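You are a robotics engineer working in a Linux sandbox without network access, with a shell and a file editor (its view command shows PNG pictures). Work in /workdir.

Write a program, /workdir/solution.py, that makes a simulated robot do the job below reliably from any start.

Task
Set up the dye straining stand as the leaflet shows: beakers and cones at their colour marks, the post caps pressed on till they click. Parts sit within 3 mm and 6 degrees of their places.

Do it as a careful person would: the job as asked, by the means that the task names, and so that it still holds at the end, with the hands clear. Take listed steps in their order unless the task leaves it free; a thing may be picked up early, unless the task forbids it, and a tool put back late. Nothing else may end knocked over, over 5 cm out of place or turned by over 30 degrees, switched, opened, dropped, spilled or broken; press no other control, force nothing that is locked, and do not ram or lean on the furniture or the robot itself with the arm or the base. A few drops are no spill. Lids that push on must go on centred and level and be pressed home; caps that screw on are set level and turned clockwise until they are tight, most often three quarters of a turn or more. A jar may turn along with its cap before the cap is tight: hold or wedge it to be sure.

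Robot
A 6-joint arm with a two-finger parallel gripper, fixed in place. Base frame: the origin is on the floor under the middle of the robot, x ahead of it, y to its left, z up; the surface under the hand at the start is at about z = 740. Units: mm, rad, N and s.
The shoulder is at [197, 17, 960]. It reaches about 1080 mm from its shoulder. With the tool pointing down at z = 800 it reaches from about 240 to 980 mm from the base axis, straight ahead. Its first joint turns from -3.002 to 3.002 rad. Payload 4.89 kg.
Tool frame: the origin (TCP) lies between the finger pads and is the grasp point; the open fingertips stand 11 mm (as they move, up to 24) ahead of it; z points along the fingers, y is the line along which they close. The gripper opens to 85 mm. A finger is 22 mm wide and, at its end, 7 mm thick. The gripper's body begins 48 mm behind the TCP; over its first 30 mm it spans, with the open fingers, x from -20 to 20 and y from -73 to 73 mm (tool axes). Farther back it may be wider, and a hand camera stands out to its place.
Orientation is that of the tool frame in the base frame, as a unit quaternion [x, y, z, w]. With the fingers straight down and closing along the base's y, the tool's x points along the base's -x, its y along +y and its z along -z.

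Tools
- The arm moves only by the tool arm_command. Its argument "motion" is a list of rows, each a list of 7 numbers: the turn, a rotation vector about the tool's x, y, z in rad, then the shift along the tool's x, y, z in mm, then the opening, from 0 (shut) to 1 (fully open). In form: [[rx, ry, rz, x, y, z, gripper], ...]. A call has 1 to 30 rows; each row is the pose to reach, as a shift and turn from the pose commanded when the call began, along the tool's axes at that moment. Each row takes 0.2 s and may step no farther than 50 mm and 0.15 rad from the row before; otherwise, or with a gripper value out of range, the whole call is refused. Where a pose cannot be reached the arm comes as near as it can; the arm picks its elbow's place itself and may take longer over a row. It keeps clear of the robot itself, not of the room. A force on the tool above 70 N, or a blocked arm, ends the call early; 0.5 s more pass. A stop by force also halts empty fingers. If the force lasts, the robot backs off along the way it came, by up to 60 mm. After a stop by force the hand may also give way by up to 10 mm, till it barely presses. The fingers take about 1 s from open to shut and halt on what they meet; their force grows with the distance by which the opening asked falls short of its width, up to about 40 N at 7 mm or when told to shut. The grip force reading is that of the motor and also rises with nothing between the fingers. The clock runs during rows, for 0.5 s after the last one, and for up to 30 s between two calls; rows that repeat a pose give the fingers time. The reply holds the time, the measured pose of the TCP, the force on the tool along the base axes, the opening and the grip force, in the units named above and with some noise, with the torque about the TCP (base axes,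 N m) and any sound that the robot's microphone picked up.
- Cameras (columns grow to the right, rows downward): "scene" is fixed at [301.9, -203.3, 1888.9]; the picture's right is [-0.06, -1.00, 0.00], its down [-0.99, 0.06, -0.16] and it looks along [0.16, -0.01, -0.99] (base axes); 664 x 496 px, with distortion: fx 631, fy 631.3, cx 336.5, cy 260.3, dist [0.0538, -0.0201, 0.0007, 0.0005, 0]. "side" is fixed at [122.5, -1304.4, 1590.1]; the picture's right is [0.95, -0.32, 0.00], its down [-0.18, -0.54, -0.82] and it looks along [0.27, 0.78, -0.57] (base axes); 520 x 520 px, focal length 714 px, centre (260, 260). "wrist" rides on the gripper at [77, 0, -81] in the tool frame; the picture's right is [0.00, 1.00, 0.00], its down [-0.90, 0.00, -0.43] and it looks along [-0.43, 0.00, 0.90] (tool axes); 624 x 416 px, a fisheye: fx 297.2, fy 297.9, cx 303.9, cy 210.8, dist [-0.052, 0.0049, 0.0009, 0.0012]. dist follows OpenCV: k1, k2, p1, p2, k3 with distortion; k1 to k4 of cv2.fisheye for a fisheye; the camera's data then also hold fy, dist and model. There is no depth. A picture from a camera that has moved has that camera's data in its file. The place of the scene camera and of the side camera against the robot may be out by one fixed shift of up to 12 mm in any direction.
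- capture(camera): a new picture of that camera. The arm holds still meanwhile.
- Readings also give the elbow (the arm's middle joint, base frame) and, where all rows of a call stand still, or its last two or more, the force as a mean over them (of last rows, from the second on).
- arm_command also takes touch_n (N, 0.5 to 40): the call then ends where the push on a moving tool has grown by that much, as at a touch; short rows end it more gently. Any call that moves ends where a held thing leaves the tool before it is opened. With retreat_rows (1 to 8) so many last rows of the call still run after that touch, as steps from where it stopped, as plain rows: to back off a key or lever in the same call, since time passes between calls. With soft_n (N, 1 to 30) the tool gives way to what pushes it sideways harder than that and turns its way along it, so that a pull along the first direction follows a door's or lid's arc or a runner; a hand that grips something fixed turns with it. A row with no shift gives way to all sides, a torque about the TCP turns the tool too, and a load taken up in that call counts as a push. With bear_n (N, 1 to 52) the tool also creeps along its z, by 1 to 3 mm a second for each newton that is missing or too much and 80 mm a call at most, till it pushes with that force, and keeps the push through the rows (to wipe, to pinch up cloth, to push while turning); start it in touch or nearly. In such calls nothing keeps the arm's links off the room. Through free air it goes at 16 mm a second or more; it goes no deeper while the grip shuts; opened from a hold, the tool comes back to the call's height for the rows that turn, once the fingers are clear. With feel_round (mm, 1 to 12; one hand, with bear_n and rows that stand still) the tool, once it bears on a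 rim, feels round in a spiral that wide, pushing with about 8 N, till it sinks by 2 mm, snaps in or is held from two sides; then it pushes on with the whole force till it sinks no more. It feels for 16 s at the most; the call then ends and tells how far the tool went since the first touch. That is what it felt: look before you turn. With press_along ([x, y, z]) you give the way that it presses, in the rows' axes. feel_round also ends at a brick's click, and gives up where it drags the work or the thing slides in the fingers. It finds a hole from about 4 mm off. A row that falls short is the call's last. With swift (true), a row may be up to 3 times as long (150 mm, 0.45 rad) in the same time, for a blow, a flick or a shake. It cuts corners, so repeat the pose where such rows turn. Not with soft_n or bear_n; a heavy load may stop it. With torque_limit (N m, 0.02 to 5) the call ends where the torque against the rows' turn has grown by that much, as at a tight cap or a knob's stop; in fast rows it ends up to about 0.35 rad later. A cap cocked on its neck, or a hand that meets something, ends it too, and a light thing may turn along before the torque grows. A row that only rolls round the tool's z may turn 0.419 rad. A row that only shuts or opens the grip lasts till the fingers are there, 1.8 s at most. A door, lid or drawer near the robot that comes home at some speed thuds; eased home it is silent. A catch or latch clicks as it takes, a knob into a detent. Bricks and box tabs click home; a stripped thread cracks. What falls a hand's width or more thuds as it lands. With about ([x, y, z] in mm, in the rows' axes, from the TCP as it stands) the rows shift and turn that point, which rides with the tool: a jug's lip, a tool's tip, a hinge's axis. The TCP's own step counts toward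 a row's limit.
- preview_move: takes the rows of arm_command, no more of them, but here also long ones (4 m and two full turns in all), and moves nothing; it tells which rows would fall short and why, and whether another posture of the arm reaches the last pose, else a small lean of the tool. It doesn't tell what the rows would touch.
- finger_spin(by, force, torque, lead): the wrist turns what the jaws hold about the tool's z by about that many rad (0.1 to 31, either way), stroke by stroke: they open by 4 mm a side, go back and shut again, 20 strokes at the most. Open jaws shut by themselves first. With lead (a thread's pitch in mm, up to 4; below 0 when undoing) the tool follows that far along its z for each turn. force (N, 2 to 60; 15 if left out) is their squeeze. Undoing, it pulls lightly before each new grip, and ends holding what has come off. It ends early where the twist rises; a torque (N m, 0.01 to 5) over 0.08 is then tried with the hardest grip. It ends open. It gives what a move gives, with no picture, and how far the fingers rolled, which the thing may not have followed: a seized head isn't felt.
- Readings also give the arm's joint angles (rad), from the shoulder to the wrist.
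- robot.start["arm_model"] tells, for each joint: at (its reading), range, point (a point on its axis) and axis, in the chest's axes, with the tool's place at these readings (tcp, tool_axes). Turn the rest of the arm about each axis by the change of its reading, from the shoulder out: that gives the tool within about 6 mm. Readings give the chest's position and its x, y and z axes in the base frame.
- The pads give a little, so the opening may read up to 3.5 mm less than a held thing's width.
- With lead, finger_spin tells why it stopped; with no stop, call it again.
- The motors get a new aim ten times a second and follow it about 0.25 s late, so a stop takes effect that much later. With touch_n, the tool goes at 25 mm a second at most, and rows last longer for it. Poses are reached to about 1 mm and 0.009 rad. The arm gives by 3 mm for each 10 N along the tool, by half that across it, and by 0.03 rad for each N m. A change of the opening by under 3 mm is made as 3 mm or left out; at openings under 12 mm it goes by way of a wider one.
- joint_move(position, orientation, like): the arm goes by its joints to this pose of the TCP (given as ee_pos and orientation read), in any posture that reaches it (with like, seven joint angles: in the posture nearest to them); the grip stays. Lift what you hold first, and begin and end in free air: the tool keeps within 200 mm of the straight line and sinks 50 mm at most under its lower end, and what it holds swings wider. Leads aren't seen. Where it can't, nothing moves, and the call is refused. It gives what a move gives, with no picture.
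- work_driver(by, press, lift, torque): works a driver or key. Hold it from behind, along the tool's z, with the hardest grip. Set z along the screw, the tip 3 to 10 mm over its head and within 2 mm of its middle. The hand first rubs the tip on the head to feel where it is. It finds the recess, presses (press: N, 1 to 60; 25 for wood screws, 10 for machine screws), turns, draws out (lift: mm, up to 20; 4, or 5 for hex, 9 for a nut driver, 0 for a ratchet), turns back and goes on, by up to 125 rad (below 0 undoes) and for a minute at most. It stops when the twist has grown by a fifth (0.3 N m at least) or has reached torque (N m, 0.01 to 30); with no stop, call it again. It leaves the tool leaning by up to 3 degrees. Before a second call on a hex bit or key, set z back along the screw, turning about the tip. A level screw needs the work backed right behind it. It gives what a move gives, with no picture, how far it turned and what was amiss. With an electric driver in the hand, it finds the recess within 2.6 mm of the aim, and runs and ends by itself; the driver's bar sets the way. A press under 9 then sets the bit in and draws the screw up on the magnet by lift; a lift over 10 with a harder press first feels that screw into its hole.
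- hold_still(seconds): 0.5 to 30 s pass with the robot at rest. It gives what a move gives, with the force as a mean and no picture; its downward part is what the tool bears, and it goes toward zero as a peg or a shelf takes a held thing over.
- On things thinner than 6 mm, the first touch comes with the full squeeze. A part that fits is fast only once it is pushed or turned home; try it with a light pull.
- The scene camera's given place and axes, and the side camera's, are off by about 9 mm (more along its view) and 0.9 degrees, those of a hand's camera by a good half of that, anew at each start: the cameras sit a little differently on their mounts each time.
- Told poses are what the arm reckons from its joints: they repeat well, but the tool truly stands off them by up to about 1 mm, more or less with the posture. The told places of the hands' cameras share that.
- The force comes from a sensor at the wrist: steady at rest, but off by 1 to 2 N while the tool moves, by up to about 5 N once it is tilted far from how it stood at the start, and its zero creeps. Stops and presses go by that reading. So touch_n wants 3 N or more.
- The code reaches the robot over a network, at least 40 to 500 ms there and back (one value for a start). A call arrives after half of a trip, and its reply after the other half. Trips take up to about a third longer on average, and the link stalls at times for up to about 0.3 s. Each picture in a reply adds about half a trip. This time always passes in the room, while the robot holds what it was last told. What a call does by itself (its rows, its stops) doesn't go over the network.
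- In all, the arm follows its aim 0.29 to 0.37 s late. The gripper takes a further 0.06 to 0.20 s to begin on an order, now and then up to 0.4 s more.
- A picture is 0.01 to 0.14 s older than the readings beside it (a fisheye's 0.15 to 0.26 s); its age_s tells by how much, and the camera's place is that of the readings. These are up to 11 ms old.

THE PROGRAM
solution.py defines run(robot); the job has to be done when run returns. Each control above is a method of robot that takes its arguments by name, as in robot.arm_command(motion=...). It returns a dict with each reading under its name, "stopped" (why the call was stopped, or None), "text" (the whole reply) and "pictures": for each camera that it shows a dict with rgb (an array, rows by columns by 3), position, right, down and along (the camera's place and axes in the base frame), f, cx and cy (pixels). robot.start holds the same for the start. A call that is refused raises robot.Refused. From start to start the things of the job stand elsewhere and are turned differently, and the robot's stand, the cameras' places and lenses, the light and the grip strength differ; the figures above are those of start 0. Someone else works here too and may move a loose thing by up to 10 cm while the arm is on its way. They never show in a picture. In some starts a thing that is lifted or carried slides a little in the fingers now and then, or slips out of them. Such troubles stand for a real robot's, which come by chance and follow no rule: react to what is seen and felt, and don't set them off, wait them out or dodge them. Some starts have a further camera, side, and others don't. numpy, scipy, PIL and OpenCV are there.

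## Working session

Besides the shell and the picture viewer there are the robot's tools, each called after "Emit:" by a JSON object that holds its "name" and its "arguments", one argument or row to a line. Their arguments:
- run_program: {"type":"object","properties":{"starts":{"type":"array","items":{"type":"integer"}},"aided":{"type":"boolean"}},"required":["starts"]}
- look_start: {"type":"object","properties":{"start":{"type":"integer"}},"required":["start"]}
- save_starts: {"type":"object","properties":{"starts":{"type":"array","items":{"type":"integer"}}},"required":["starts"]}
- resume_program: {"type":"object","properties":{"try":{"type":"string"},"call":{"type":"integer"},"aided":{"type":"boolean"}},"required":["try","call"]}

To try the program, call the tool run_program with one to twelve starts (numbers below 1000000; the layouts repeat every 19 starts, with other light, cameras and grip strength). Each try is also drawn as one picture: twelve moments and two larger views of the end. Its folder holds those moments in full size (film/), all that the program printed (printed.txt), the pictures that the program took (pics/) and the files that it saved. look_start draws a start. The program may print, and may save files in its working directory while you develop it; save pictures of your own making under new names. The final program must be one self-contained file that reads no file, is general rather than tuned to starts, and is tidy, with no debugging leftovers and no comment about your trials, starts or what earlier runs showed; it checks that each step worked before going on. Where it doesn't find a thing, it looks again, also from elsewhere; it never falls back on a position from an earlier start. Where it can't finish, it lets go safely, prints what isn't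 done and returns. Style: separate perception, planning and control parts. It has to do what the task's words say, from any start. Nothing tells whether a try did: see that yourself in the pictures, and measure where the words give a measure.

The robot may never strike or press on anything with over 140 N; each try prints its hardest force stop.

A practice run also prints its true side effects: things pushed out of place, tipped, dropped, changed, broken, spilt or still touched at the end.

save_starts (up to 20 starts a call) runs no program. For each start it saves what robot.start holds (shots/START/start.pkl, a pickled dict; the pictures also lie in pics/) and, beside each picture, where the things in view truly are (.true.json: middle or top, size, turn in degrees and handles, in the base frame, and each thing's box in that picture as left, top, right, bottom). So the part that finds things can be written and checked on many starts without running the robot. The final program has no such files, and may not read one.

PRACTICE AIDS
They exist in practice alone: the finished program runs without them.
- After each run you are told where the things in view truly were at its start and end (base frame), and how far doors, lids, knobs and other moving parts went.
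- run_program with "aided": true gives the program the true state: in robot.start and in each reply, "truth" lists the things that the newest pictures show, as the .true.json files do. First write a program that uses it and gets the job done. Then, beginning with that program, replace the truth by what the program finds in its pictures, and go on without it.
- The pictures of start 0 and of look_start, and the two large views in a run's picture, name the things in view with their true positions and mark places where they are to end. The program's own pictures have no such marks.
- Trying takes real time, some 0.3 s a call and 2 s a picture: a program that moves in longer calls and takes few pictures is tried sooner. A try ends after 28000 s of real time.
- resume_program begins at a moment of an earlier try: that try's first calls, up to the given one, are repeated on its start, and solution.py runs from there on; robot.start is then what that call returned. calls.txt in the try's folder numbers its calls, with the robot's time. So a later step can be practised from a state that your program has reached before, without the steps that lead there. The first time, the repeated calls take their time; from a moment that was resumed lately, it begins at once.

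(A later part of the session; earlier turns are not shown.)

```bash
cd /workdir && cat src/c_kit.py src/d_measure.py
```

```text
COLOURS = ("yellow", "pink", "teal")
MAT_HALF, MAT_HEIGHT = np.array([428.0, 147.5]), 9.0
BASE_HALF = np.array([150.0, 60.0])
DECK, SOCKET_FLOOR, ROW, MARK_ROW = 22.0, 6.0, 18.0, -36.0
PITCH, POST_REACH, RECESS_REACH = 74.0, 128.0, 118.0
SLAB, POST_SHOULDER, COLLAR, RACK_TOP = 12.0, 111.5, 52.0, 58.0


def make_mat():
    shape = Shape("mat", -WOOD, MAT_HEIGHT, symmetry=2)
    shape.add_box((0, 0, MAT_HEIGHT / 2), (*MAT_HALF, MAT_HEIGHT / 2), edges=False, mesh=40)
    shape.add_mark(0, 0, MAT_HEIGHT, MAT_HALF, -WOOD)
    return shape.finish()


def make_rack():
    shape = Shape("rack", WOOD, RACK_TOP, symmetry=2)
    shape.add_box((0, 0, RACK_TOP - 4), (113, 31, 4), edges=False)
    for side in (-1, 1):
        shape.add_box((side * 108, 0, RACK_TOP / 2), (5, 31, RACK_TOP / 2), edges=False)
    for k in (-1, 0, 1):
        shape.add_bore(k * PITCH, 0, 25, 0, RACK_TOP)
    return shape.finish()


def make_base(mark_cues=(-LIGHT, -LIGHT, -LIGHT)):
    shape = Shape("base", LIGHT, DECK, symmetry=1)
    shape.add_box((0, 0, DECK / 2), (*BASE_HALF, DECK / 2))
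    for k, cue in enumerate(mark_cues):
        shape.add_mark((k - 1) * PITCH, MARK_ROW, DECK + 0.25, (17.9, 10.9), cue)
    shape.add_bore(RECESS_REACH, MARK_ROW, 12.5, SOCKET_FLOOR, DECK)
    for side in (-1, 1):
        shape.add_turned([(0, DECK), (4, DECK), (4, 33), (0, 33)], at=(side * PITCH / 2, ROW))
        middle = np.array([side * POST_REACH, ROW, DECK])
        shape.hollows.append(lambda p, m=middle: box_distance(p, m, (11.5, 11.5, DECK - SOCKET_FLOOR)))
    return shape.finish()


def make_slab(name, cue, half_length, hole_radius, pin_reach, pin_radius):
    shape = Shape(name, cue, SLAB, symmetry=2)
    shape.add_box((0, 0, SLAB / 2), (half_length, 29, SLAB / 2))
    for k in (-1, 0, 1):
        shape.add_bore(k * PITCH, 0, hole_radius, -SLAB, SLAB, chamfer=1)
    for side in (-1, 1):
        shape.add_bore(side * pin_reach, 0, pin_radius, -SLAB, SLAB, chamfer=1)
    return shape.finish()


def make_post():
    shape = Shape("post", WOOD, 134, symmetry=4, top=0, wall=-1)
    shape.shadowed = True
    shape.add_box((0, 0, POST_SHOULDER / 2), (11, 11, POST_SHOULDER / 2))
    shape.add_turned([(0, 110), (4.9, 110), (4.9, 131), (3.4, 134), (0, 134)], rings=(3,), cue=-WOOD)
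    shape.add_limb((4.9, POST_SHOULDER), (4.9, 131), cue=LIGHT)
    return shape.finish()


def make_beaker(colour):
    shape = Shape(colour + " beaker", CUES[colour], 58, contrast=0.3, translucent=True)
    shape.add_turned([(0, 0), (24, 0), (24, 58), (22.5, 58), (22.5, 2), (0, 2)])
    for height, way in ((31.4, 1), (50.7, -1)):
        shape.add_ring((0, 0, height), 24.2, ((1, 0), (1, 0)), ((0, way), (0, -way)), kind=PAINT)
    shape.add_limb((24.4, 31.4), (24.4, 50.7))
    shape.add_ring((0, 0, 58.7), 23.3, ((0, 1), (0, 1)), ((1, 0), (1, 0)), kind=RIDGE)
    return shape.finish()


def make_cone(colour):
    shape = Shape(colour + " cone", CUES[colour], 69, top=0, wall=0, contrast=0.4)
    shape.lying, shape.hanging = 65, RACK_TOP - COLLAR
    shape.add_turned([(2, 0), (4, 0), (4, 16), (23.5, 42), (23.5, COLLAR), (28.1, COLLAR), (28.1, 69), (25, 69),
                      (25, 55), (20.4, 55), (20.4, 43), (2, 18)], rings=(5, 6, 7, 9), limbs=(5,))
    return shape.finish()


def make_sieve():
    shape = Shape("sieve", LIGHT, 21, contrast=0.3)
    shape.add_turned([(0, 0), (24.5, 0), (24.5, 10), (28.1, 10), (28.1, 21), (22.8, 21), (22.8, 2), (0, 2)],
                     rings=(4, 5))
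    return shape.finish()


def make_cap():
    shape = Shape("cap", -LIGHT, 18, top=0, wall=0, contrast=0.4)
    shape.ambiguous = True
    shape.add_turned([(5.1, 0), (11, 0), (11, 13.2), (8.2, 18), (0, 18), (0, 13), (5.1, 13)],
                     rings=(1, 2, 3), limbs=(1, 2))
    shape.add_ring((0, 0, 0), 5.1, ((0, -1), (0, -1)), ((1, 0), (-1, 0)), kind=PAINT, cue=LIGHT)
    return shape.finish()


def make_pestle():
    shape = Shape("pestle", 1.3 * WOOD, 92, top=-1, wall=-1, contrast=0.35)
    shape.add_turned([(0, 0), (9.7, 0), (11.8, 2.5), (11.8, 22), (6.8, 36.5), (8, 82), (8.8, 85), (8.8, 88.5),
                      (5.6, 92), (0, 92)], rings=(1, 2, 7, 8), limbs=(2, 3, 4))
    return shape.finish()


MAT, RACK, BASE, POST = make_mat(), make_rack(), make_base(), make_post()
PLATE = make_slab("well plate", LIGHT, 106.2, 24.7, PITCH / 2, 4.5)
BRIDGE = make_slab("bridge", 0.7 * WOOD, 145.2, 24.3, POST_REACH, 5.4)
BEAKERS = {colour: make_beaker(colour) for colour in COLOURS}
CONES = {colour: make_cone(colour) for colour in COLOURS}
SIEVE, CAP, PESTLE = make_sieve(), make_cap(), make_pestle()


@dataclass(eq=False)
class Step:
    """One part's place in the stand."""
    name: str
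    shape: Shape
    seat: np.ndarray      # the part's pose on the base
    holders: tuple        # the things that take it
    entry: float          # how far above its seat it first meets them


def leaflet(colours):
    """The leaflet's stages in their order, for the colours of the marks along the row."""
    row = [((k - 1) * PITCH, colour) for k, colour in enumerate(colours)]
    ends = [(-POST_REACH, "first"), (POST_REACH, "second")]
    shoulder = SOCKET_FLOOR + POST_SHOULDER
    cone = shoulder + SLAB - COLLAR
    return [
        [Step("well plate", PLATE, shift(0, ROW, DECK), ("base",), 11)],
        [Step(f"{end} post", POST, shift(x, ROW, SOCKET_FLOOR), ("base",), 16) for x, end in ends],
        [Step(f"{colour} beaker", BEAKERS[colour], shift(x, ROW, DECK), ("well plate",), 12) for x, colour in row],
        [Step("bridge", BRIDGE, shift(0, ROW, shoulder), ("first post", "second post"), 23)],
        [Step(f"{end} cap", CAP, shift(x, ROW, shoulder + SLAB), (f"{end} post",), 11) for x, end in ends],
        [Step(f"{colour} cone", CONES[colour], shift(x, ROW, cone), ("bridge",), 24) for x, colour in row],
        [Step(f"sieve for the {colour} cone", SIEVE, shift(x, ROW, cone + 59), (f"{colour} cone",), 10)
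         for x, colour in row],
        [Step("pestle", PESTLE, shift(RECESS_REACH, MARK_ROW, SOCKET_FLOOR), ("base",), 16)]]


# The hand as boxes (middle, half size) in the tool frame.

PAD_HALF_WIDTH = 11.0
BOX_OUTLINE = np.array([p for p in np.ndindex(3, 3, 3) if p.count(1) <= 1]) - 1.0


def span(x, y, z):
    ends = np.array([x, y, z], float)
    return ends.mean(axis=1), np.abs(ends[:, 1] - ends[:, 0]) / 2


PALM = span((-20, 20), (-45, 45), (-80, -55))
HAND_BODY = [PALM, span((-39, 39), (-39, 39), (-150, -76)), span((-46, 46), (-46, 46), (-240, -140)),
             span((62, 104), (-20, 20), (-116, -74)), span((35, 70), (-10, 10), (-135, -95)),
             span((-64, -35), (-22, 22), (-140, -92))]


def fingertip(opening):
    """How far the fingertips stand ahead of the TCP."""
    return np.sqrt(57 ** 2 - (opening / 2 - 6) ** 2) - 32.8


def finger_boxes(opening):
    inner, tip, boxes = opening / 2, fingertip(opening), []
    knuckle, elbow = 62 + 0.13 * opening, inner + 32
    for side in (-1, 1):
        for half_width, ys, zs in ((PAD_HALF_WIDTH, (inner, inner + 7.5), (tip - 38, tip)),
                                   (8, (inner + 7, inner + 13.5), (tip - 45, tip - 8)),
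                                   (19.5, (inner, elbow), (tip - 55, tip - 38)),
                                   (19.5, (inner * 0.6, (elbow + knuckle) / 2), (tip - 72, tip - 50)),
                                   (19.5, (inner * 0.3, knuckle), (-95, tip - 64))):
            boxes.append(span((-half_width, half_width), side * np.array(ys), zs))
    return boxes


# ======================================================================================
# Perception: cameras and the fitting of shapes to pictures
# ======================================================================================

NOMINAL_TILT = np.degrees(np.arcsin(0.43))
NOMINAL_MOUNT = shift(77, 0, -81) @ turn(Y, -NOMINAL_TILT) @ turn(Z, 90)


@dataclass(eq=False)
class Body:
    """A shape at a pose."""
    shape: Shape
    pose: np.ndarray

    @property
    def middle(self):
        return apply(self.pose, self.shape.middle)

    @property
    def axis(self):
        return self.pose[:3, 2]

    @property
    def skin(self):
        return apply(self.pose, self.shape.skin)

    @property
    def bottom(self):
        return self.skin[:, 2].min()

    @property
    def top(self):
        return self.skin[:, 2].max()

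    def distance(self, points):
        return self.shape.distance(apply(inverse(self.pose), points))

    def near(self, place, reach):
        return np.linalg.norm(self.middle - place) < self.shape.radius + reach

    def at(self, new_pose):
        return Body(self.shape, new_pose)


class View:
    """One picture of the hand camera, with the pose that the tool had."""

    def __init__(self, picture, mount, opening):
        told = pose(picture["position"], np.column_stack([picture[k] for k in ("right", "down", "along")]))
        told[:3, :3] = Rotation.from_matrix(told[:3, :3]).as_matrix()
        self.tool = told @ inverse(NOMINAL_MOUNT)
        self.opening = opening
        self.focal = np.array([picture["f"], picture.get("fy", picture["f"])], float)
        self.centre = np.array([picture["cx"], picture["cy"]], float)
        self.bend = np.array(picture.get("dist", np.zeros(4)), float)
        self.fisheye = picture.get("model") == "fisheye"
        self.rgb = np.ascontiguousarray(picture["rgb"])
        self.image = cv2.GaussianBlur(self.rgb.astype(np.float32), (0, 0), 0.7)
        self.lit = self.lit_part()
        self.set_mount(mount)

    def set_mount(self, mount):
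        self.mount = mount
        self.free = self.lit & ~self.hand_part()

    @property
    def camera(self):
        return self.tool @ self.mount

    def lit_part(self):
        """The picture less its border and the black corners outside the lens' circle."""
        height, width = self.rgb.shape[:2]
        rows, columns = np.mgrid[:height, :width]
        reach = np.hypot(columns - self.centre[0], rows - self.centre[1])
        bright = cv2.blur(self.rgb.max(axis=2), (3, 3)) > 35
        lit = reach < np.percentile(reach[bright], 99.7) - 3 if bright.any() else bright
        lit[:3], lit[-3:], lit[:, :3], lit[:, -3:] = False, False, False, False
        return lit

    def hand_part(self):
        mask = np.zeros(self.rgb.shape[:2], np.uint8)
        for middle, half in finger_boxes(self.opening) + [PALM]:
            pixels = self.project(apply(self.tool, middle + (half + 1.2) * BOX_OUTLINE))
            cv2.fillConvexPoly(mask, cv2.convexHull(np.round(pixels).astype(np.int32)), 1)
        return mask > 0

    def project(self, points):
        local = apply(inverse(self.camera), points)
        across = np.maximum(np.hypot(local[..., 0], local[..., 1]), 1e-9)
        theta = np.minimum(np.arctan2(across, local[..., 2]), 1.5)
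        k = self.bend
        if self.fisheye:
            t2 = theta ** 2
            radius = theta * (1 + t2 * (k[0] + t2 * (k[1] + t2 * (k[2] + t2 * k[3]))))
        else:
            radius = np.tan(theta)
            radius = radius * (1 + k[0] * radius ** 2 + k[1] * np.minimum(radius, 1) ** 4)
        return local[..., :2] * (radius / across)[..., None] * self.focal + self.centre

    def shows(self, pixels):
        height, width = self.free.shape
        return self.free[np.clip(pixels[..., 1], 0, height - 1).astype(int),
                         np.clip(pixels[..., 0], 0, width - 1).astype(int)]


def sample(image, pixels, method=cv2.INTER_LINEAR):
    pixels = pixels.astype(np.float32)
    return cv2.remap(image, pixels[..., 0], pixels[..., 1], method, borderMode=cv2.BORDER_REPLICATE)


def hidden(points, eye, body, margin):
    """Which of the points the body hides from the eye, were it thicker by the margin."""
    into = inverse(body.pose)
    points, eye = apply(into, points), apply(into, eye)
    ways, lengths = unit(eye - points), np.linalg.norm(eye - points, axis=1)
    offset = body.shape.middle - points
    nearest = dot(offset, ways)
    inside = (body.shape.radius + max(margin, 0)) ** 2 - dot(offset, offset) + nearest ** 2
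    chord = np.sqrt(np.maximum(inside, 0))
    gone, end = np.maximum(nearest - chord, 1.0), np.minimum(nearest + chord, lengths)
    out = np.zeros(len(points), bool)
    live = np.flatnonzero(gone < end)
    while len(live):
        gap = body.shape.distance(points[live] + gone[live, None] * ways[live]) - margin
        out[live[gap < 0]] = True
        gone[live] += np.maximum(gap, 1.5)
        live = live[(gap >= 0) & (gone[live] < end[live])]
    return out


def fixed_edges(shape, eye, up):
    place, tangent, normal1, normal2, way1, way2, cue, kind = shape.samples.transpose(1, 0, 2)
    kind, sight = kind[:, 0], unit(eye - place)
    facing1, facing2 = dot(normal1, sight), dot(normal2, sight)
    crease = (facing1 > 0.12) & (facing2 > 0.12) & (kind == EDGE)
    rise1, rise2 = normal1 @ up, normal2 @ up
    first = np.where(crease, rise1 > rise2, facing1 >= facing2)
    way = np.where(first[:, None], way1, way2)
    lit = (np.where(first, rise1, rise2) > 0.6) & (kind == EDGE)
    brim = (np.maximum(rise1, rise2) > 0.8) & (np.abs(rise1 - rise2) > 0.3)
    keep = np.where(crease, brim, np.maximum(facing1, facing2) > 0.2)
    keep &= lit | (kind != EDGE) | (shape.wall is not None)
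    keep |= kind == RIDGE
    cue = np.where((crease | (kind == RIDGE))[:, None], LIGHT, cue)
    shade = np.where(crease, -shape.shadowed, np.where(lit, shape.top, shape.wall or 0) * (kind == EDGE))
    return [f[keep] for f in (place, tangent, way, cue, shade, kind, crease)]


def limb_edges(shape, eye):
    x, y, radius, z, outward, upward = shape.limbs[:, :6].T
    across = np.hypot(eye[0] - x, eye[1] - y)
    cosine = (radius + (eye[2] - z) * outward / np.maximum(upward, 1e-6)) / np.maximum(across, 1e-6)
    keep = np.flatnonzero(np.abs(cosine) < 0.9)
    spread = np.arccos(cosine[keep])
    keep, spread = np.tile(keep, 2), np.concatenate([spread, -spread])
    bearing = np.arctan2(eye[1] - y, eye[0] - x)[keep] + spread
    out = np.stack([np.cos(bearing), np.sin(bearing), 0 * bearing], axis=1)
    place = np.stack([x, y, z], axis=1)[keep] + radius[keep, None] * out
    tangent = outward[keep, None] * out + upward[keep, None] * Z
    none = np.zeros(len(keep))
    return place, tangent, -out, shape.limbs[keep, 6:], none + (shape.wall or 0), none, none > 0


class Outline:
    """The edges of a body that face an eye, in the body's own frame."""

    def __init__(self, body, eye):
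        into = inverse(body.pose)
        own_eye, up = apply(into, eye), into[:3, :3] @ Z
        pairs = zip(fixed_edges(body.shape, own_eye, up), limb_edges(body.shape, own_eye))
        self.body, self.eye = body, eye
        self.place, self.tangent, self.way, self.cue, self.shade, self.kind, self.crease = map(np.concatenate, pairs)

    def keep(self, which):
        for name in ("place", "tangent", "way", "cue", "shade", "kind", "crease"):
            setattr(self, name, getattr(self, name)[which])

    def thin(self, most):
        self.keep(np.linspace(0, len(self.place) - 1, min(len(self.place), most)).astype(int))

    def drop_hidden(self, others=()):
        blockers = [] if self.body.shape.translucent else [(self.body, -0.45)]
        for other, margin in blockers + [(other, 1.2) for other in others]:
            self.keep(~hidden(apply(self.body.pose, self.place), self.eye, other, margin))

    def placed(self, at):
        """The samples' places at a pose, and the ways across them, square to the line of sight."""
        place = apply(at, self.place)
        across = unit(np.cross(self.tangent @ at[:3, :3].T, place - self.eye))
        return place, across * np.where(dot(across, self.way @ at[:3, :3].T) < 0, -1, 1)[:, None]


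class Trace(Outline):
    """The part of an outline that one view shows."""

    def __init__(self, body, view, others=(), most=400):
        super().__init__(body, view.camera[:3, 3])
        self.view = view
        self.keep(view.shows(view.project(apply(body.pose, self.place))))
        self.thin(most)
        self.drop_hidden(others)

    def responses(self, at, reach):
        """How strongly each edge shows at half-pixel steps across its expected place."""
        view = self.view
        place, across = self.placed(at)
        scale = view.focal[0] / np.linalg.norm(place - self.eye, axis=1)
        pixel = view.project(place)
        step = view.project(place + across / scale[:, None]) - pixel
        offsets = np.arange(-reach - 2.5, reach + 2.6, 0.5)
        pixels = pixel[:, None] + offsets[:, None] * step[:, None]
        colours = sample(view.image, pixels, cv2.INTER_CUBIC)
        cue, light = np.einsum("nkc,nc->nk", colours, self.cue), colours @ LIGHT
        response = cue[:, 6:-2] - cue[:, 2:-6]
        response = np.maximum(response, self.shade[:, None] * (light[:, 6:-2] - light[:, 2:-6]))
        ridge = self.kind == RIDGE
        response[ridge] = (light[:, 4:-4] - np.maximum(light[:, :-8], light[:, 8:]) / 2
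                           - (light[:, :-8] + light[:, 8:]) / 4)[ridge] * 2
        response /= 0.12 * light.mean(axis=1, keepdims=True) + 5
        return place, across, scale, offsets[4:-4], response * view.shows(pixels[:, 4:-4])

    def match(self, at, reach):
        """For each sample: place, way across, pixels per mm, offset of the edge found, and its weight."""
        place, across, scale, offsets, response = self.responses(at, reach)
        inner = response[:, 1:-1]
        peak = (inner >= response[:, :-2]) & (inner > response[:, 2:])
        merit = peak * np.sqrt(np.maximum(inner, 0)) / (1 + (offsets[1:-1] / reach) ** 2)
        rows, best = np.arange(len(place)), merit.argmax(axis=1) + 1
        before, top, after = (response[rows, best + k] for k in (-1, 0, 1))
        offset = offsets[best] + 0.25 * np.clip((after - before) / np.maximum(2 * top - before - after, 1e-6), -1, 1)
        return place, across, scale, offset, np.clip((top - 0.25) / 0.5, 0, 1) * (merit.max(axis=1) > 0)


def lever(place, across, scale, about):
    """How far each edge moves in the picture for a shift and a turn about a point."""
    return np.hstack([across, np.cross(place - about, across)]) * scale[:, None]


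def trust(offset, weight, reach):
    return weight / (1 + (offset / (0.3 * reach)) ** 2) ** 2


@dataclass
class Sighting:
    """A fitted body, the share of its visible edges that were found, and their number."""
    body: Body
    support: float
    count: int


def fit(body, views, others=(), shifts=(20, 20, 20), turns=(20, 20, 20), reaches=(7, 4, 2, 2), axes=np.eye(3)):
    """Moves the body till its edges lie on those of the pictures.

    Shifts (mm) and turns (degrees) say how far it may be off along the given axes.
    """
    frame = np.kron(np.eye(2), axes)
    prior = frame @ np.diag(1 / np.concatenate([shifts, np.radians(turns)]) ** 2) @ frame.T
    moved = np.zeros(6)
    for reach in reaches:
        traces = [Trace(body, view, others) for view in views]
        for _ in range(2):
            normal, pull, hits, count = prior.copy(), -prior @ moved, 0.0, 0
            for trace in traces:
                if len(trace.place) < 4:
                    continue
                place, across, scale, offset, weight = trace.match(body.pose, reach)
                rows, trusted = lever(place, across, scale, body.middle), trust(offset, weight, max(reach, 3))
                normal += rows.T @ (rows * trusted[:, None])
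                pull += rows.T @ (trusted * offset)
                hits, count = hits + np.sum(weight / (1 + offset ** 4)), count + len(offset)
            step = np.linalg.solve(normal, pull)
            moved += step
            body = body.at(nudged(body.pose, step, body.middle))
    return Sighting(body, hits / (count + 5), count)


def calibrate(base, views):
    """Finds the camera's true seat on the hand, together with the base's pose."""
    mount = views[0].mount
    prior = np.diag(np.concatenate([np.full(6, 1e-3), np.full(3, 0.1), np.full(3, 1e3)]))
    for reach in (14, 10, 7, 5, 3, 2, 2):
        traces = [Trace(base, view) for view in views]
        for _ in range(2):
            normal, pull = prior.copy(), np.zeros(12)
            for view, trace in zip(views, traces):
                if len(trace.place) < 4:
                    continue
                place, across, scale, offset, weight = trace.match(base.pose, reach)
                own = lever(place, across, scale, view.camera[:3, 3]) @ np.kron(np.eye(2), view.tool[:3, :3])
                rows = np.hstack([lever(place, across, scale, base.middle), -own])
                trusted = trust(offset, weight, max(reach, 3))
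                normal += rows.T @ (rows * trusted[:, None])
                pull += rows.T @ (trusted * offset)
            step = np.linalg.solve(normal, pull)
            base = base.at(nudged(base.pose, step[:6], base.middle))
            mount = nudged(mount, step[6:], mount[:3, 3])
            for view in views:
                view.set_mount(mount)
    return mount, base
```

```bash
cd /workdir && cat src/e_search.py src/f_scene.py
```

```text
# ======================================================================================
# Perception: searching pictures for a shape
# ======================================================================================

CELL, STRIDE, DIRECTIONS, UNSEEN = 2.0, 3.0, 16, 0.3


class Chart:
    """A view redrawn on a level plane, with maps of its edges by their direction."""

    def __init__(self, view, level, known=()):
        self.eye, self.level = view.camera[:3, 3], level
        self.reach = min(1.5 * (self.eye[2] - level), 560)
        steps = np.arange(-self.reach, self.reach, CELL)
        self.origin, self.size = self.eye[:2] + steps[0], len(steps)
        x, y = np.meshgrid(self.eye[0] + steps, self.eye[1] + steps, indexing="ij")
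        pixels = view.project(np.stack([x, y, np.full_like(x, level)], axis=-1))
        image = sample(view.image, pixels)
        self.light = cv2.blur(image @ LIGHT.astype(np.float32), (5, 5))
        self.slopes = [cv2.Sobel(image, cv2.CV_32F, *order, scale=0.25) for order in ((0, 1), (1, 0))]
        self.shown = view.shows(pixels).astype(np.uint8)
        for body in known:
            cells = np.round(self.cells(body.skin)).astype(np.int32)
            cv2.fillConvexPoly(self.shown, cv2.convexHull(cells[:, ::-1].copy()), 0)
        self.shown = cv2.erode(self.shown, np.ones((3, 3)), borderValue=0)
        self.maps = {}

    def spread(self, points):
        """By how much lengths at the points' heights grow on the plane."""
        return (self.eye[2] - self.level) / np.maximum(self.eye[2] - points[:, 2], 20)

    def cells(self, points):
        return (self.eye[:2] + (points[:, :2] - self.eye[:2]) * self.spread(points)[:, None] - self.origin) / CELL

    def edge_maps(self, cue, contrast):
        key = (*cue, contrast)
        if key not in self.maps:
            x, y = (slope @ np.float32(cue) / (contrast * self.light + 5) for slope in self.slopes)
            maps = []
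            for a, b, _ in circle(DIRECTIONS).astype(np.float32):
                strength = np.clip(a * x + b * y - 0.8 * np.abs(a * y - b * x), 0, 1) * self.shown
                strength = cv2.blur(cv2.dilate(strength, np.ones((2, 2)), anchor=(0, 0)), (2, 2), anchor=(1, 1))
                strength = cv2.dilate(strength, cv2.getStructuringElement(cv2.MORPH_CROSS, (3, 3)))
                maps.append(np.where(self.shown, strength, UNSEEN))
            self.maps[key] = (255 * np.array(maps)).astype(np.uint8).ravel()
        return self.maps[key]

    def scores(self, body, steps):
        """How well the body's outline shows, for each shift of it by steps along x and y."""
        outline = Outline(body, self.eye)
        outline.keep((outline.kind != RIDGE) & ~outline.crease)
        outline.thin(90)
        outline.drop_hidden()
        outline.thin(64)
        place, across = outline.placed(body.pose)
        cells = self.cells(place)
        along = self.cells(place + outline.tangent @ body.pose[:3, :3].T) - cells
        normal = along[:, ::-1] * (1, -1)
        normal *= np.sign(dot(normal, self.cells(place + across) - cells))[:, None]
        direction = np.floor(np.arctan2(normal[:, 1], normal[:, 0]) / (2 * np.pi) * DIRECTIONS).astype(int)
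        moved = cells[:, :, None] + self.spread(place)[:, None, None] * steps / CELL
        moved = np.clip(moved + 0.5, 0, self.size - 1).astype(np.int32)
        rows = ((direction[:, None] % DIRECTIONS * self.size + moved[:, 0]) * self.size).astype(np.int32)
        total = np.zeros((len(steps), len(steps)))
        looks = np.column_stack([outline.cue, outline.shade])
        for look in np.unique(looks, axis=0):
            same = (looks == look).all(axis=1)
            index = rows[same, :, None] + moved[same, 1, None, :]
            found = self.edge_maps(look[:3], body.shape.contrast).take(index)
            if look[3]:
                found = np.maximum(found, self.edge_maps(look[3] * LIGHT, body.shape.contrast).take(index))
            total += found.sum(axis=0, dtype=np.int32)
        return total / 255 / (len(place) + 3)

    def candidates(self, shape, rests, centre, reach):
        """Poses near the centre where the shape may lie, with their scores."""
        half = reach if shape.flat else 42.0
        steps = np.arange(-half - STRIDE, half + STRIDE + 0.1, STRIDE)
        count = int(np.ceil(reach / (2 * half) - 0.5))
        found = []
        for tile in centre[:2] + 2 * half * (np.array(list(np.ndindex(2 * count + 1, 2 * count + 1))) - count):
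            if not shape.flat and np.linalg.norm(tile - self.eye[:2]) > 0.62 * self.reach:
                continue
            poses = [shift(*tile, self.level) @ rest for rest in rests]
            scores = np.array([self.scores(Body(shape, at), steps) for at in poses])
            best = scores.max(axis=0)
            peaks = (best == cv2.dilate(best, np.ones((7, 7)))) & (best > UNSEEN + 0.08)
            for i, j in np.argwhere(peaks[1:-1, 1:-1]) + 1:
                found.append((best[i, j], shift(steps[i], steps[j]) @ poses[scores[:, i, j].argmax()]))
        return found


def resting(shape, tilt, headings, spins=(0,)):
    """Poses of the shape over the origin that touch the ground, tilted towards several sides."""
    poses = []
    for way in np.arange(headings) * 360 / headings:
        for spin in spins:
            at = turn(Z, way) @ turn(Y, tilt) @ turn(Z, spin)
            poses.append(shift(*-apply(at, shape.middle)[:2], -apply(at, shape.skin)[:, 2].min()) @ at)
    return poses


def ways_to_rest(shape):
    """Groups of poses in which the shape may be found, the likeliest first."""
    if shape.flat:
        return [resting(shape, 0, 1, np.arange(0, 360 / shape.symmetry, 2.5))]
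    if shape.symmetry:
        return [resting(shape, 0, 1, np.arange(0, 90, 15)), resting(shape, shape.lying, 36)]
    upright = shift(z=shape.hanging) @ resting(shape, 0, 1)[0]
    return [[upright], resting(shape, 180, 1), resting(shape, shape.lying, 24), resting(shape, 18, 8)]


def proposals(shape, rests, views, level, known=(), near=None, reach=150):
    """The distinct poses that the views suggest, best first: near a place or below each camera."""
    found = []
    for view in views:
        if view.camera[2, 3] > level + 60:
            centre, extent = (view.tool[:3, 3], 250) if near is None else (near, reach)
            found += Chart(view, level, known).candidates(shape, rests, centre, extent)
    kept = []
    for _, at in sorted(found, key=lambda option: -option[0]):
        body = Body(shape, at)
        if all(np.linalg.norm(body.middle - other.middle) > 8 for other in kept):
            kept.append(body)
    return kept


def nearest_views(body, views, count=3):
    return sorted(views, key=lambda view: np.linalg.norm(view.camera[:3, 3] - body.middle))[:count]


def read_marks(base, views):
    """The colours of the base's marks, in the order of its row."""
    tints = np.zeros((3, 3))
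    for view in views:
        for k in range(3):
            pixels = view.project(apply(base.pose, [[(k - 1) * PITCH, v, DECK] for v in (MARK_ROW, MARK_ROW + 26)]))
            if view.shows(pixels).all():
                mark, white = sample(view.image, pixels[None])[0]
                tints[k] += [CUES[colour] @ (mark / white) for colour in COLOURS]
    order = max(permutations(range(3)), key=lambda order: tints[range(3), order].sum())
    return [COLOURS[k] for k in order]


# ======================================================================================
# Perception: what stands where
# ======================================================================================

SURE, LIKELY, GONE = 0.7, 0.52, 0.3     # shares of a body's edges that show in the pictures
PLAY = 0.4                              # of a part in its seat, at the least
LEAFLET_HALF = 330.0                    # half the width of the room that the leaflet takes behind the mat


def by_support(sighting):
    return sighting.support


def convincing(sighting):
    return sighting.count >= 25 and sighting.support >= (0.76 if sighting.body.shape.flat else LIKELY)


def find_base(view, level):
    """The base in one view, on a surface at about that level."""
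    for rise in (0, -30, 30, -60, 60):
        for body in proposals(BASE, ways_to_rest(BASE)[0], [view], level + rise)[:2]:
            sighting = fit(body, [view])
            if sighting.count > 150 and sighting.support > SURE:
                return sighting.body
    return None


def steadiness(held, view, earlier, others):
    """Of the held part's edges that would tell of a slide, the share that shows just where it did earlier."""
    trace = Trace(held, view, others)
    if len(trace.place) < 4:
        return 1.0
    _, across, _, offset, weight = trace.match(held.pose, 3)
    trace.view, trace.eye = earlier, earlier.camera[:3, 3]
    *_, offset_then, weight_then = trace.match(earlier.tool @ inverse(view.tool) @ held.pose, 3)
    telling = (1 - (across @ view.tool[:3, 1]) ** 2) ** 2 * weight_then
    stayed = (np.abs(offset - offset_then) < 0.8) & (weight > 0.1)
    return (telling @ stayed + 0.5) / (telling.sum() + 0.5)


def fit_held(held, view, others, squash, earlier):
    """Where the held part is. It may have slid along the pads or swung between them.

    Squash is the share of its width that the grip leaves to it. Earlier is the last view in this grip, if any.
    """
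    axes, tip = view.tool[:3, :3], fingertip(view.opening)
    pivot = apply(view.tool, (tip - 6) * Z)
    seen = held.at(view.tool @ np.diag([1, squash, 1, 1]) @ inverse(view.tool) @ held.pose)

    def slid(body, reaches, ahead=0.0, deeper=0.0, swing=0.0):
        step = np.concatenate([axes @ (ahead, 0, deeper), np.radians(swing) * axes[:, 1]])
        return fit(body.at(nudged(body.pose, step, pivot)), [view], others, (3, 0.3, 2), (1, 3, 0.4), reaches, axes)

    def merit(sighting):
        return sighting.support - 0.002 * sum(apart(sighting.body.pose, seen.pose))

    best = fit(seen, [view], others, (2, 0.3, 0.02), (0.3, 0.02, 0.3), (5, 3, 2), axes)
    if steadiness(seen, view, earlier, others) < 0.4 if earlier else best.support < 0.4:
        skin = apply(inverse(view.tool), seen.skin)
        overlap = tip - skin[np.abs(skin[:, 0]) < PAD_HALF_WIDTH, 2].min(initial=tip)
        starts = product((0, 6, -6), np.arange(-10, min(overlap, 36), 5), (0, 8, -8))
        rough = sorted((slid(seen, (8, 4), *start) for start in starts), key=merit)[-3:] + [best]
        loose = max((slid(start.body, (5, 3, 2), ahead) for start in rough for ahead in (0, 1.5, -1.5)), key=merit)
        best = loose if merit(loose) > (best.support - 0.02 if earlier else SURE - 0.05) else best
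    return Sighting(held.at(best.body.pose @ inverse(seen.pose) @ held.pose), best.support, best.count)


class Scene:
    """The bodies on the table by name, and which of them are seated in the stand."""

    def __init__(self, base):
        self.bodies = {"base": base}
        self.seated = {}
        self.level = base.pose[2, 3]
        self.table = self.level - MAT_HEIGHT
        self.mat = None

    @property
    def base(self):
        return self.bodies["base"]

    def others(self, *names):
        return [body for name, body in self.bodies.items() if name not in names]

    def loose(self, shape=None):
        return [name for name, body in self.bodies.items()
                if name not in (*self.seated, "base", "rack") and shape in (None, body.shape)]

    def ground(self, points, margin=0.0):
        """The height of the mat or the table under each point."""
        if self.mat is None:
            return np.full(np.shape(points)[:-1], self.level)
        on_mat = (np.abs(apply(inverse(self.mat.pose), points)[..., :2]) < MAT_HALF + margin).all(axis=-1)
        return np.where(on_mat, self.level, self.table)

    def find_mat(self, views):
        rests = [shift(z=-MAT_HEIGHT) @ turn(Z, yaw) for yaw in range(180)]
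        options = proposals(MAT, rests, views[:1], self.level, near=self.base.middle, reach=150)[:3]
        fits = [fit(body, views, self.others(), (20, 20, 0.01), (0.01, 0.01, 10)) for body in options]
        best = max(fits, key=by_support, default=None)
        if best and best.support > 0.4:
            self.mat = best.body

    def infer_rack(self):
        """The rack stands under the cones that hang in it."""
        cones = np.array([body.pose[:3, 3] for body in self.others()
                          if body.shape in CONES.values() and angle(body.axis, Z) < 10])
        if len(cones) == 3:
            along = np.linalg.svd(cones[:, :2] - cones[:, :2].mean(axis=0))[2][0]
            self.bodies["rack"] = Body(RACK, shift(*cones.mean(axis=0)[:2], self.level) @ turn(Z, heading(along)))

    def in_work_area(self, place):
        """Whether a place is on the mat or near it, and not where the leaflet stands."""
        if self.mat is None:
            return True
        along, behind = self.behind_mat(place)
        return -2 * MAT_HALF[1] - 150 < behind < (40 if along < LEAFLET_HALF else 150) and along < MAT_HALF[0] + 150

    def behind_mat(self, points):
        """How far points lie from the mat's middle along its length, and how far behind its far edge."""
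        local = apply(inverse(self.mat.pose), points)
        return np.abs(local[..., 0]), local[..., 1] * np.sign(self.mat.pose[0, 1]) - MAT_HALF[1]

    @staticmethod
    def gap(body, others):
        near = [other for other in others if other.near(body.middle, body.shape.radius + 5)]
        return min([other.distance(body.skin).min() for other in near], default=np.inf)

    def possible(self, body, others):
        """Whether a body could be there: borne by something and inside nothing."""
        gap = self.gap(body, others)
        borne = body.bottom > self.table - 5 and (gap < 5 or body.bottom < self.level + 10)
        return borne and gap > -4 and self.in_work_area(body.middle)

    def at_rest(self, body, eye):
        """The body turned to the nearest way to rest, and moved along the line of sight onto the ground."""
        tilt = min((0, body.shape.lying, 180), key=lambda option: abs(option - angle(body.axis, Z)))
        axis = (turn(Z, heading(body.axis)) @ turn(Y, tilt))[:3, 2]
        body = body.at(nudged(body.pose, np.append(0 * Z, rotation_vector(aligning(body.axis, axis))), body.middle))
        sight = body.middle - eye
        rise = self.ground(body.middle) + body.shape.hanging * (tilt == 0) - body.bottom
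        return body.at(pose(sight * rise / sight[2]) @ body.pose)

    def measure(self, body, views, others, thorough=False):
        """Fits a loose part. It rests plainly on the ground, unless it shows otherwise and has something to lean on."""
        views, shape = nearest_views(body, views), body.shape

        def fit_at_rest(start):
            start = self.at_rest(start, views[0].camera[:3, 3])
            return fit(start, views, others, (5, 5, 0.1), (0.03, 0.03, 10), (7, 4, 2, 2))

        free = fit(body, views, others, (8, 8, 4), (5, 5, 10))
        if free.support < SURE:
            free = max(free, fit(free.body, views, others, (8, 8, 4), (9, 9, 10)), key=by_support)
        if thorough:
            free = self.shake(free, views, others)
        rested = fit_at_rest(free.body)
        if shape.ambiguous and free.support > GONE:
            poses = resting(shape, 0, 1) + resting(shape, 180, 1) + resting(shape, shape.lying, 12)
            starts = [Body(shape, pose(free.body.middle - apply(at, shape.middle)) @ at) for at in poses]
            rival = max(map(fit_at_rest, starts), key=by_support)
            rested = rival if rival.support > rested.support + 0.04 else rested
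        propped = np.ptp(self.ground(free.body.skin)) > 0 or self.gap(free.body, others) < 4 or self.mat is None
        alike = angle(rested.body.axis, free.body.axis) < (2 if shape.flat else 6)
        return free if propped and free.support > rested.support + (0.08 if alike else 0.03) else rested

    def shake(self, best, views, others):
        """Fits again from poses all round the best so far, since edges also hold a shifted or reversed shape."""
        def merit(sighting):
            return sighting.support - 0.2 * (not self.possible(sighting.body, others))

        for _ in range(4):
            body, before = best.body, merit(best)
            along = body.pose[:3, 0] if body.shape.flat else body.axis
            across = unit(np.cross(along, Z + 0.01 * X))
            ways = [(along * distance, 0 * Z) for distance in (-16, -8, 8, 16)]
            ways += [(unit(views[0].camera[:3, 3] - body.middle) * distance, 0 * Z) for distance in (-14, 14)]
            ways += [(0 * Z, axis * swing) for axis in (along, across, np.cross(along, across))
                     for swing in (-0.5, -0.22, 0.22, 0.5)]
            ways += [(along * distance, np.cross(along, across) * np.pi) for distance in (-20, 0, 20)]
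            starts = [body.at(nudged(body.pose, np.concatenate(way), body.middle)) for way in ways]
            best = max([best] + [fit(start, views, others, (9, 9, 9), (12, 12, 12)) for start in starts], key=merit)
            if merit(best) < before + 0.01:
                break
        return best

    def search(self, shape, views, others, near=None, raised=False):
        """The best sighting of a body of that shape that is none of the others; if raised, also on the stand."""
        best = None
        levels = [self.level] + [self.level + DECK + rise for rise in (0, SLAB, 107) if raised]
        for level, rests in product(levels, ways_to_rest(shape)):
            masks = others if level == self.level else ()
            options = proposals(shape, rests, views, level, masks, near)
            for body in [option for option in options if self.in_work_area(option.middle)][:5]:
                sighting = self.measure(body, views, others)
                if convincing(sighting) and self.possible(sighting.body, others):
                    best = max(best or sighting, sighting, key=by_support)
            if best and best.support > SURE:
                break
        return best

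    def add_parts(self, steps, views):
        """Searches the views for the parts not yet known. Returns the shapes still missing."""
        missing = []
        for shape in (BRIDGE, PLATE, *CONES.values(), SIEVE, POST, *BEAKERS.values(), PESTLE, CAP):
            wanted = sum(step.shape is shape for step in steps)
            while sum(body.shape is shape for body in self.others()) < wanted:
                sighting = self.search(shape, views, self.others())
                if sighting is None:
                    missing.append(shape)
                    break
                self.add(sighting.body)
            if "rack" not in self.bodies:
                self.infer_rack()
        return missing

    def add(self, body):
        name = next(name for k in range(99) if (name := f"loose {body.shape.name} {k}") not in self.bodies)
        self.bodies[name] = body
        return name

    def locate(self, name, views):
        """Measures a loose part again, wherever it has got to nearby. Tells whether it was found."""
        body, others = self.bodies[name], self.others(name)
        best = self.measure(body, views, others)
        if best.support < SURE or not convincing(best):
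            found = self.search(body.shape, views, others, body.middle, raised=not convincing(best))
            if found and (found.support > best.support + 0.02 or not convincing(best)):
                best = found
        if convincing(best):
            self.bodies[name] = best.body
        return convincing(best)

    def review(self, view, held=()):
        """Follows the loose parts that the view shows to have left their places."""
        for name in self.loose():
            body = self.bodies[name]
            if np.linalg.norm(body.middle[:2] - view.tool[:2, 3]) < 230 + body.shape.radius:
                others = self.others(name) + list(held)
                sighting = fit(body, [view], others, (1.5, 1.5, 0.5), (0.3, 0.3, 1), (3, 2))
                if sighting.count > 30 and sighting.support < (LIKELY if body.shape.flat else GONE):
                    found = self.search(body.shape, [view], others, body.middle)
                    if found:
                        self.bodies[name] = found.body

    def fit_stand(self, views, held=()):
        """Measures the base again and takes the seated parts along. Tells whether it was seen in place."""
        others = self.others("base") + list(held)
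        sighting = fit(self.base, views, others, (2, 2, 0.3), (0.03, 0.03, 1), (5, 3, 2))
        if sighting.count > 60 and sighting.support < LIKELY:
            options = [body for body in proposals(self.base.shape, ways_to_rest(BASE)[0], views[-1:], self.level,
                                                  near=self.base.middle)[:3]]
            fits = [fit(body, views[-1:], held, (9, 9, 0.3), (0.03, 0.03, 5)) for body in options]
            sighting = max(fits + [sighting], key=by_support)
        if sighting.support < 0.45:
            return sighting.count <= 60
        change = sighting.body.pose @ inverse(self.base.pose)
        for name in ("base", *self.seated):
            self.bodies[name] = self.bodies[name].at(change @ self.bodies[name].pose)
        return True

    def fit_seated(self, name, views, held=()):
        """Measures where a seated part stands within its play."""
        sighting = fit(self.bodies[name], views, self.others(name) + list(held),
                       (0.25, 0.25, 0.05), (0.02, 0.02, 0.3), (3, 2))
        if sighting.support > 0.45:
            self.bodies[name] = sighting.body

    def seat(self, step):
        """Where the part belongs: where its holders truly stand, but back towards the plan as far as its play allows."""
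        planned = self.base.pose @ step.seat
        if step.holders == ("base",):
            return planned
        offsets = []
        for name in step.holders:
            meant = self.base.pose @ self.seated[name].seat
            change = like_pose(self.bodies[name], meant) @ inverse(meant)
            point = planned[:3, 3] if self.bodies[name].shape.flat else meant[:3, 3]
            offsets.append(apply(change, point) - point)
        offset = np.mean(offsets, axis=0)
        offset -= unit(offset) * min(np.linalg.norm(offset), PLAY)
        swing = (offsets[-1] - offsets[0]) @ planned[:3, 1] / (2 * POST_REACH)
        return pose(offset) @ planned @ turn(Z, np.degrees(swing))

    def sits(self, name, step, views):
        """Whether the views show the part in its seat. Its pose is corrected either way."""
        others = self.others(name)
        body = Body(step.shape, like_pose(Body(step.shape, self.seat(step)), self.bodies[name].pose))
        swing = step.shape.radius / 20
        tight = fit(body, views, others, (0.6, 0.6, 0.4), (0.15, 0.15, 0.5), (3, 2, 2))
        free = fit(body, views, others, (3, 3, 3), (swing, swing, 3))
        sideways, upward, turning = misfit(free.body, body.pose)
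        near = sideways < 2 and abs(upward) < 2.5 and turning < 3.5
        seated = max(tight.support, free.support) > 0.45 and (near or tight.support > free.support - 0.04)
        self.bodies[name] = body if seated else free.body
        return seated

    def count_in(self, name, step, views):
        """Makes a loose part one of the stand's."""
        body = self.bodies.pop(name)
        self.bodies[step.name] = body.at(like_pose(body.at(self.seat(step)), body.pose))
        self.seated[step.name] = step
        for _ in range(2):
            self.fit_seated(step.name, views)


def like_pose(body, target):
    """Of the poses in which the body looks the same, the one turned most like the target."""
    seen = inverse(body.pose) @ target
    spin = np.degrees(np.arctan2(seen[1, 0] - seen[0, 1], seen[0, 0] + seen[1, 1]))
    if body.shape.symmetry:
        spin = np.round(spin * body.shape.symmetry / 360) * 360 / body.shape.symmetry
    return body.pose @ turn(Z, spin)


def misfit(body, seat):
    """How far a body is from a seat: sideways and upward in mm, and its turn in degrees."""
    offset = apply(inverse(seat), body.middle) - body.shape.middle
    return np.hypot(*offset[:2]), offset[2], apart(like_pose(body, seat), seat)[1]
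```

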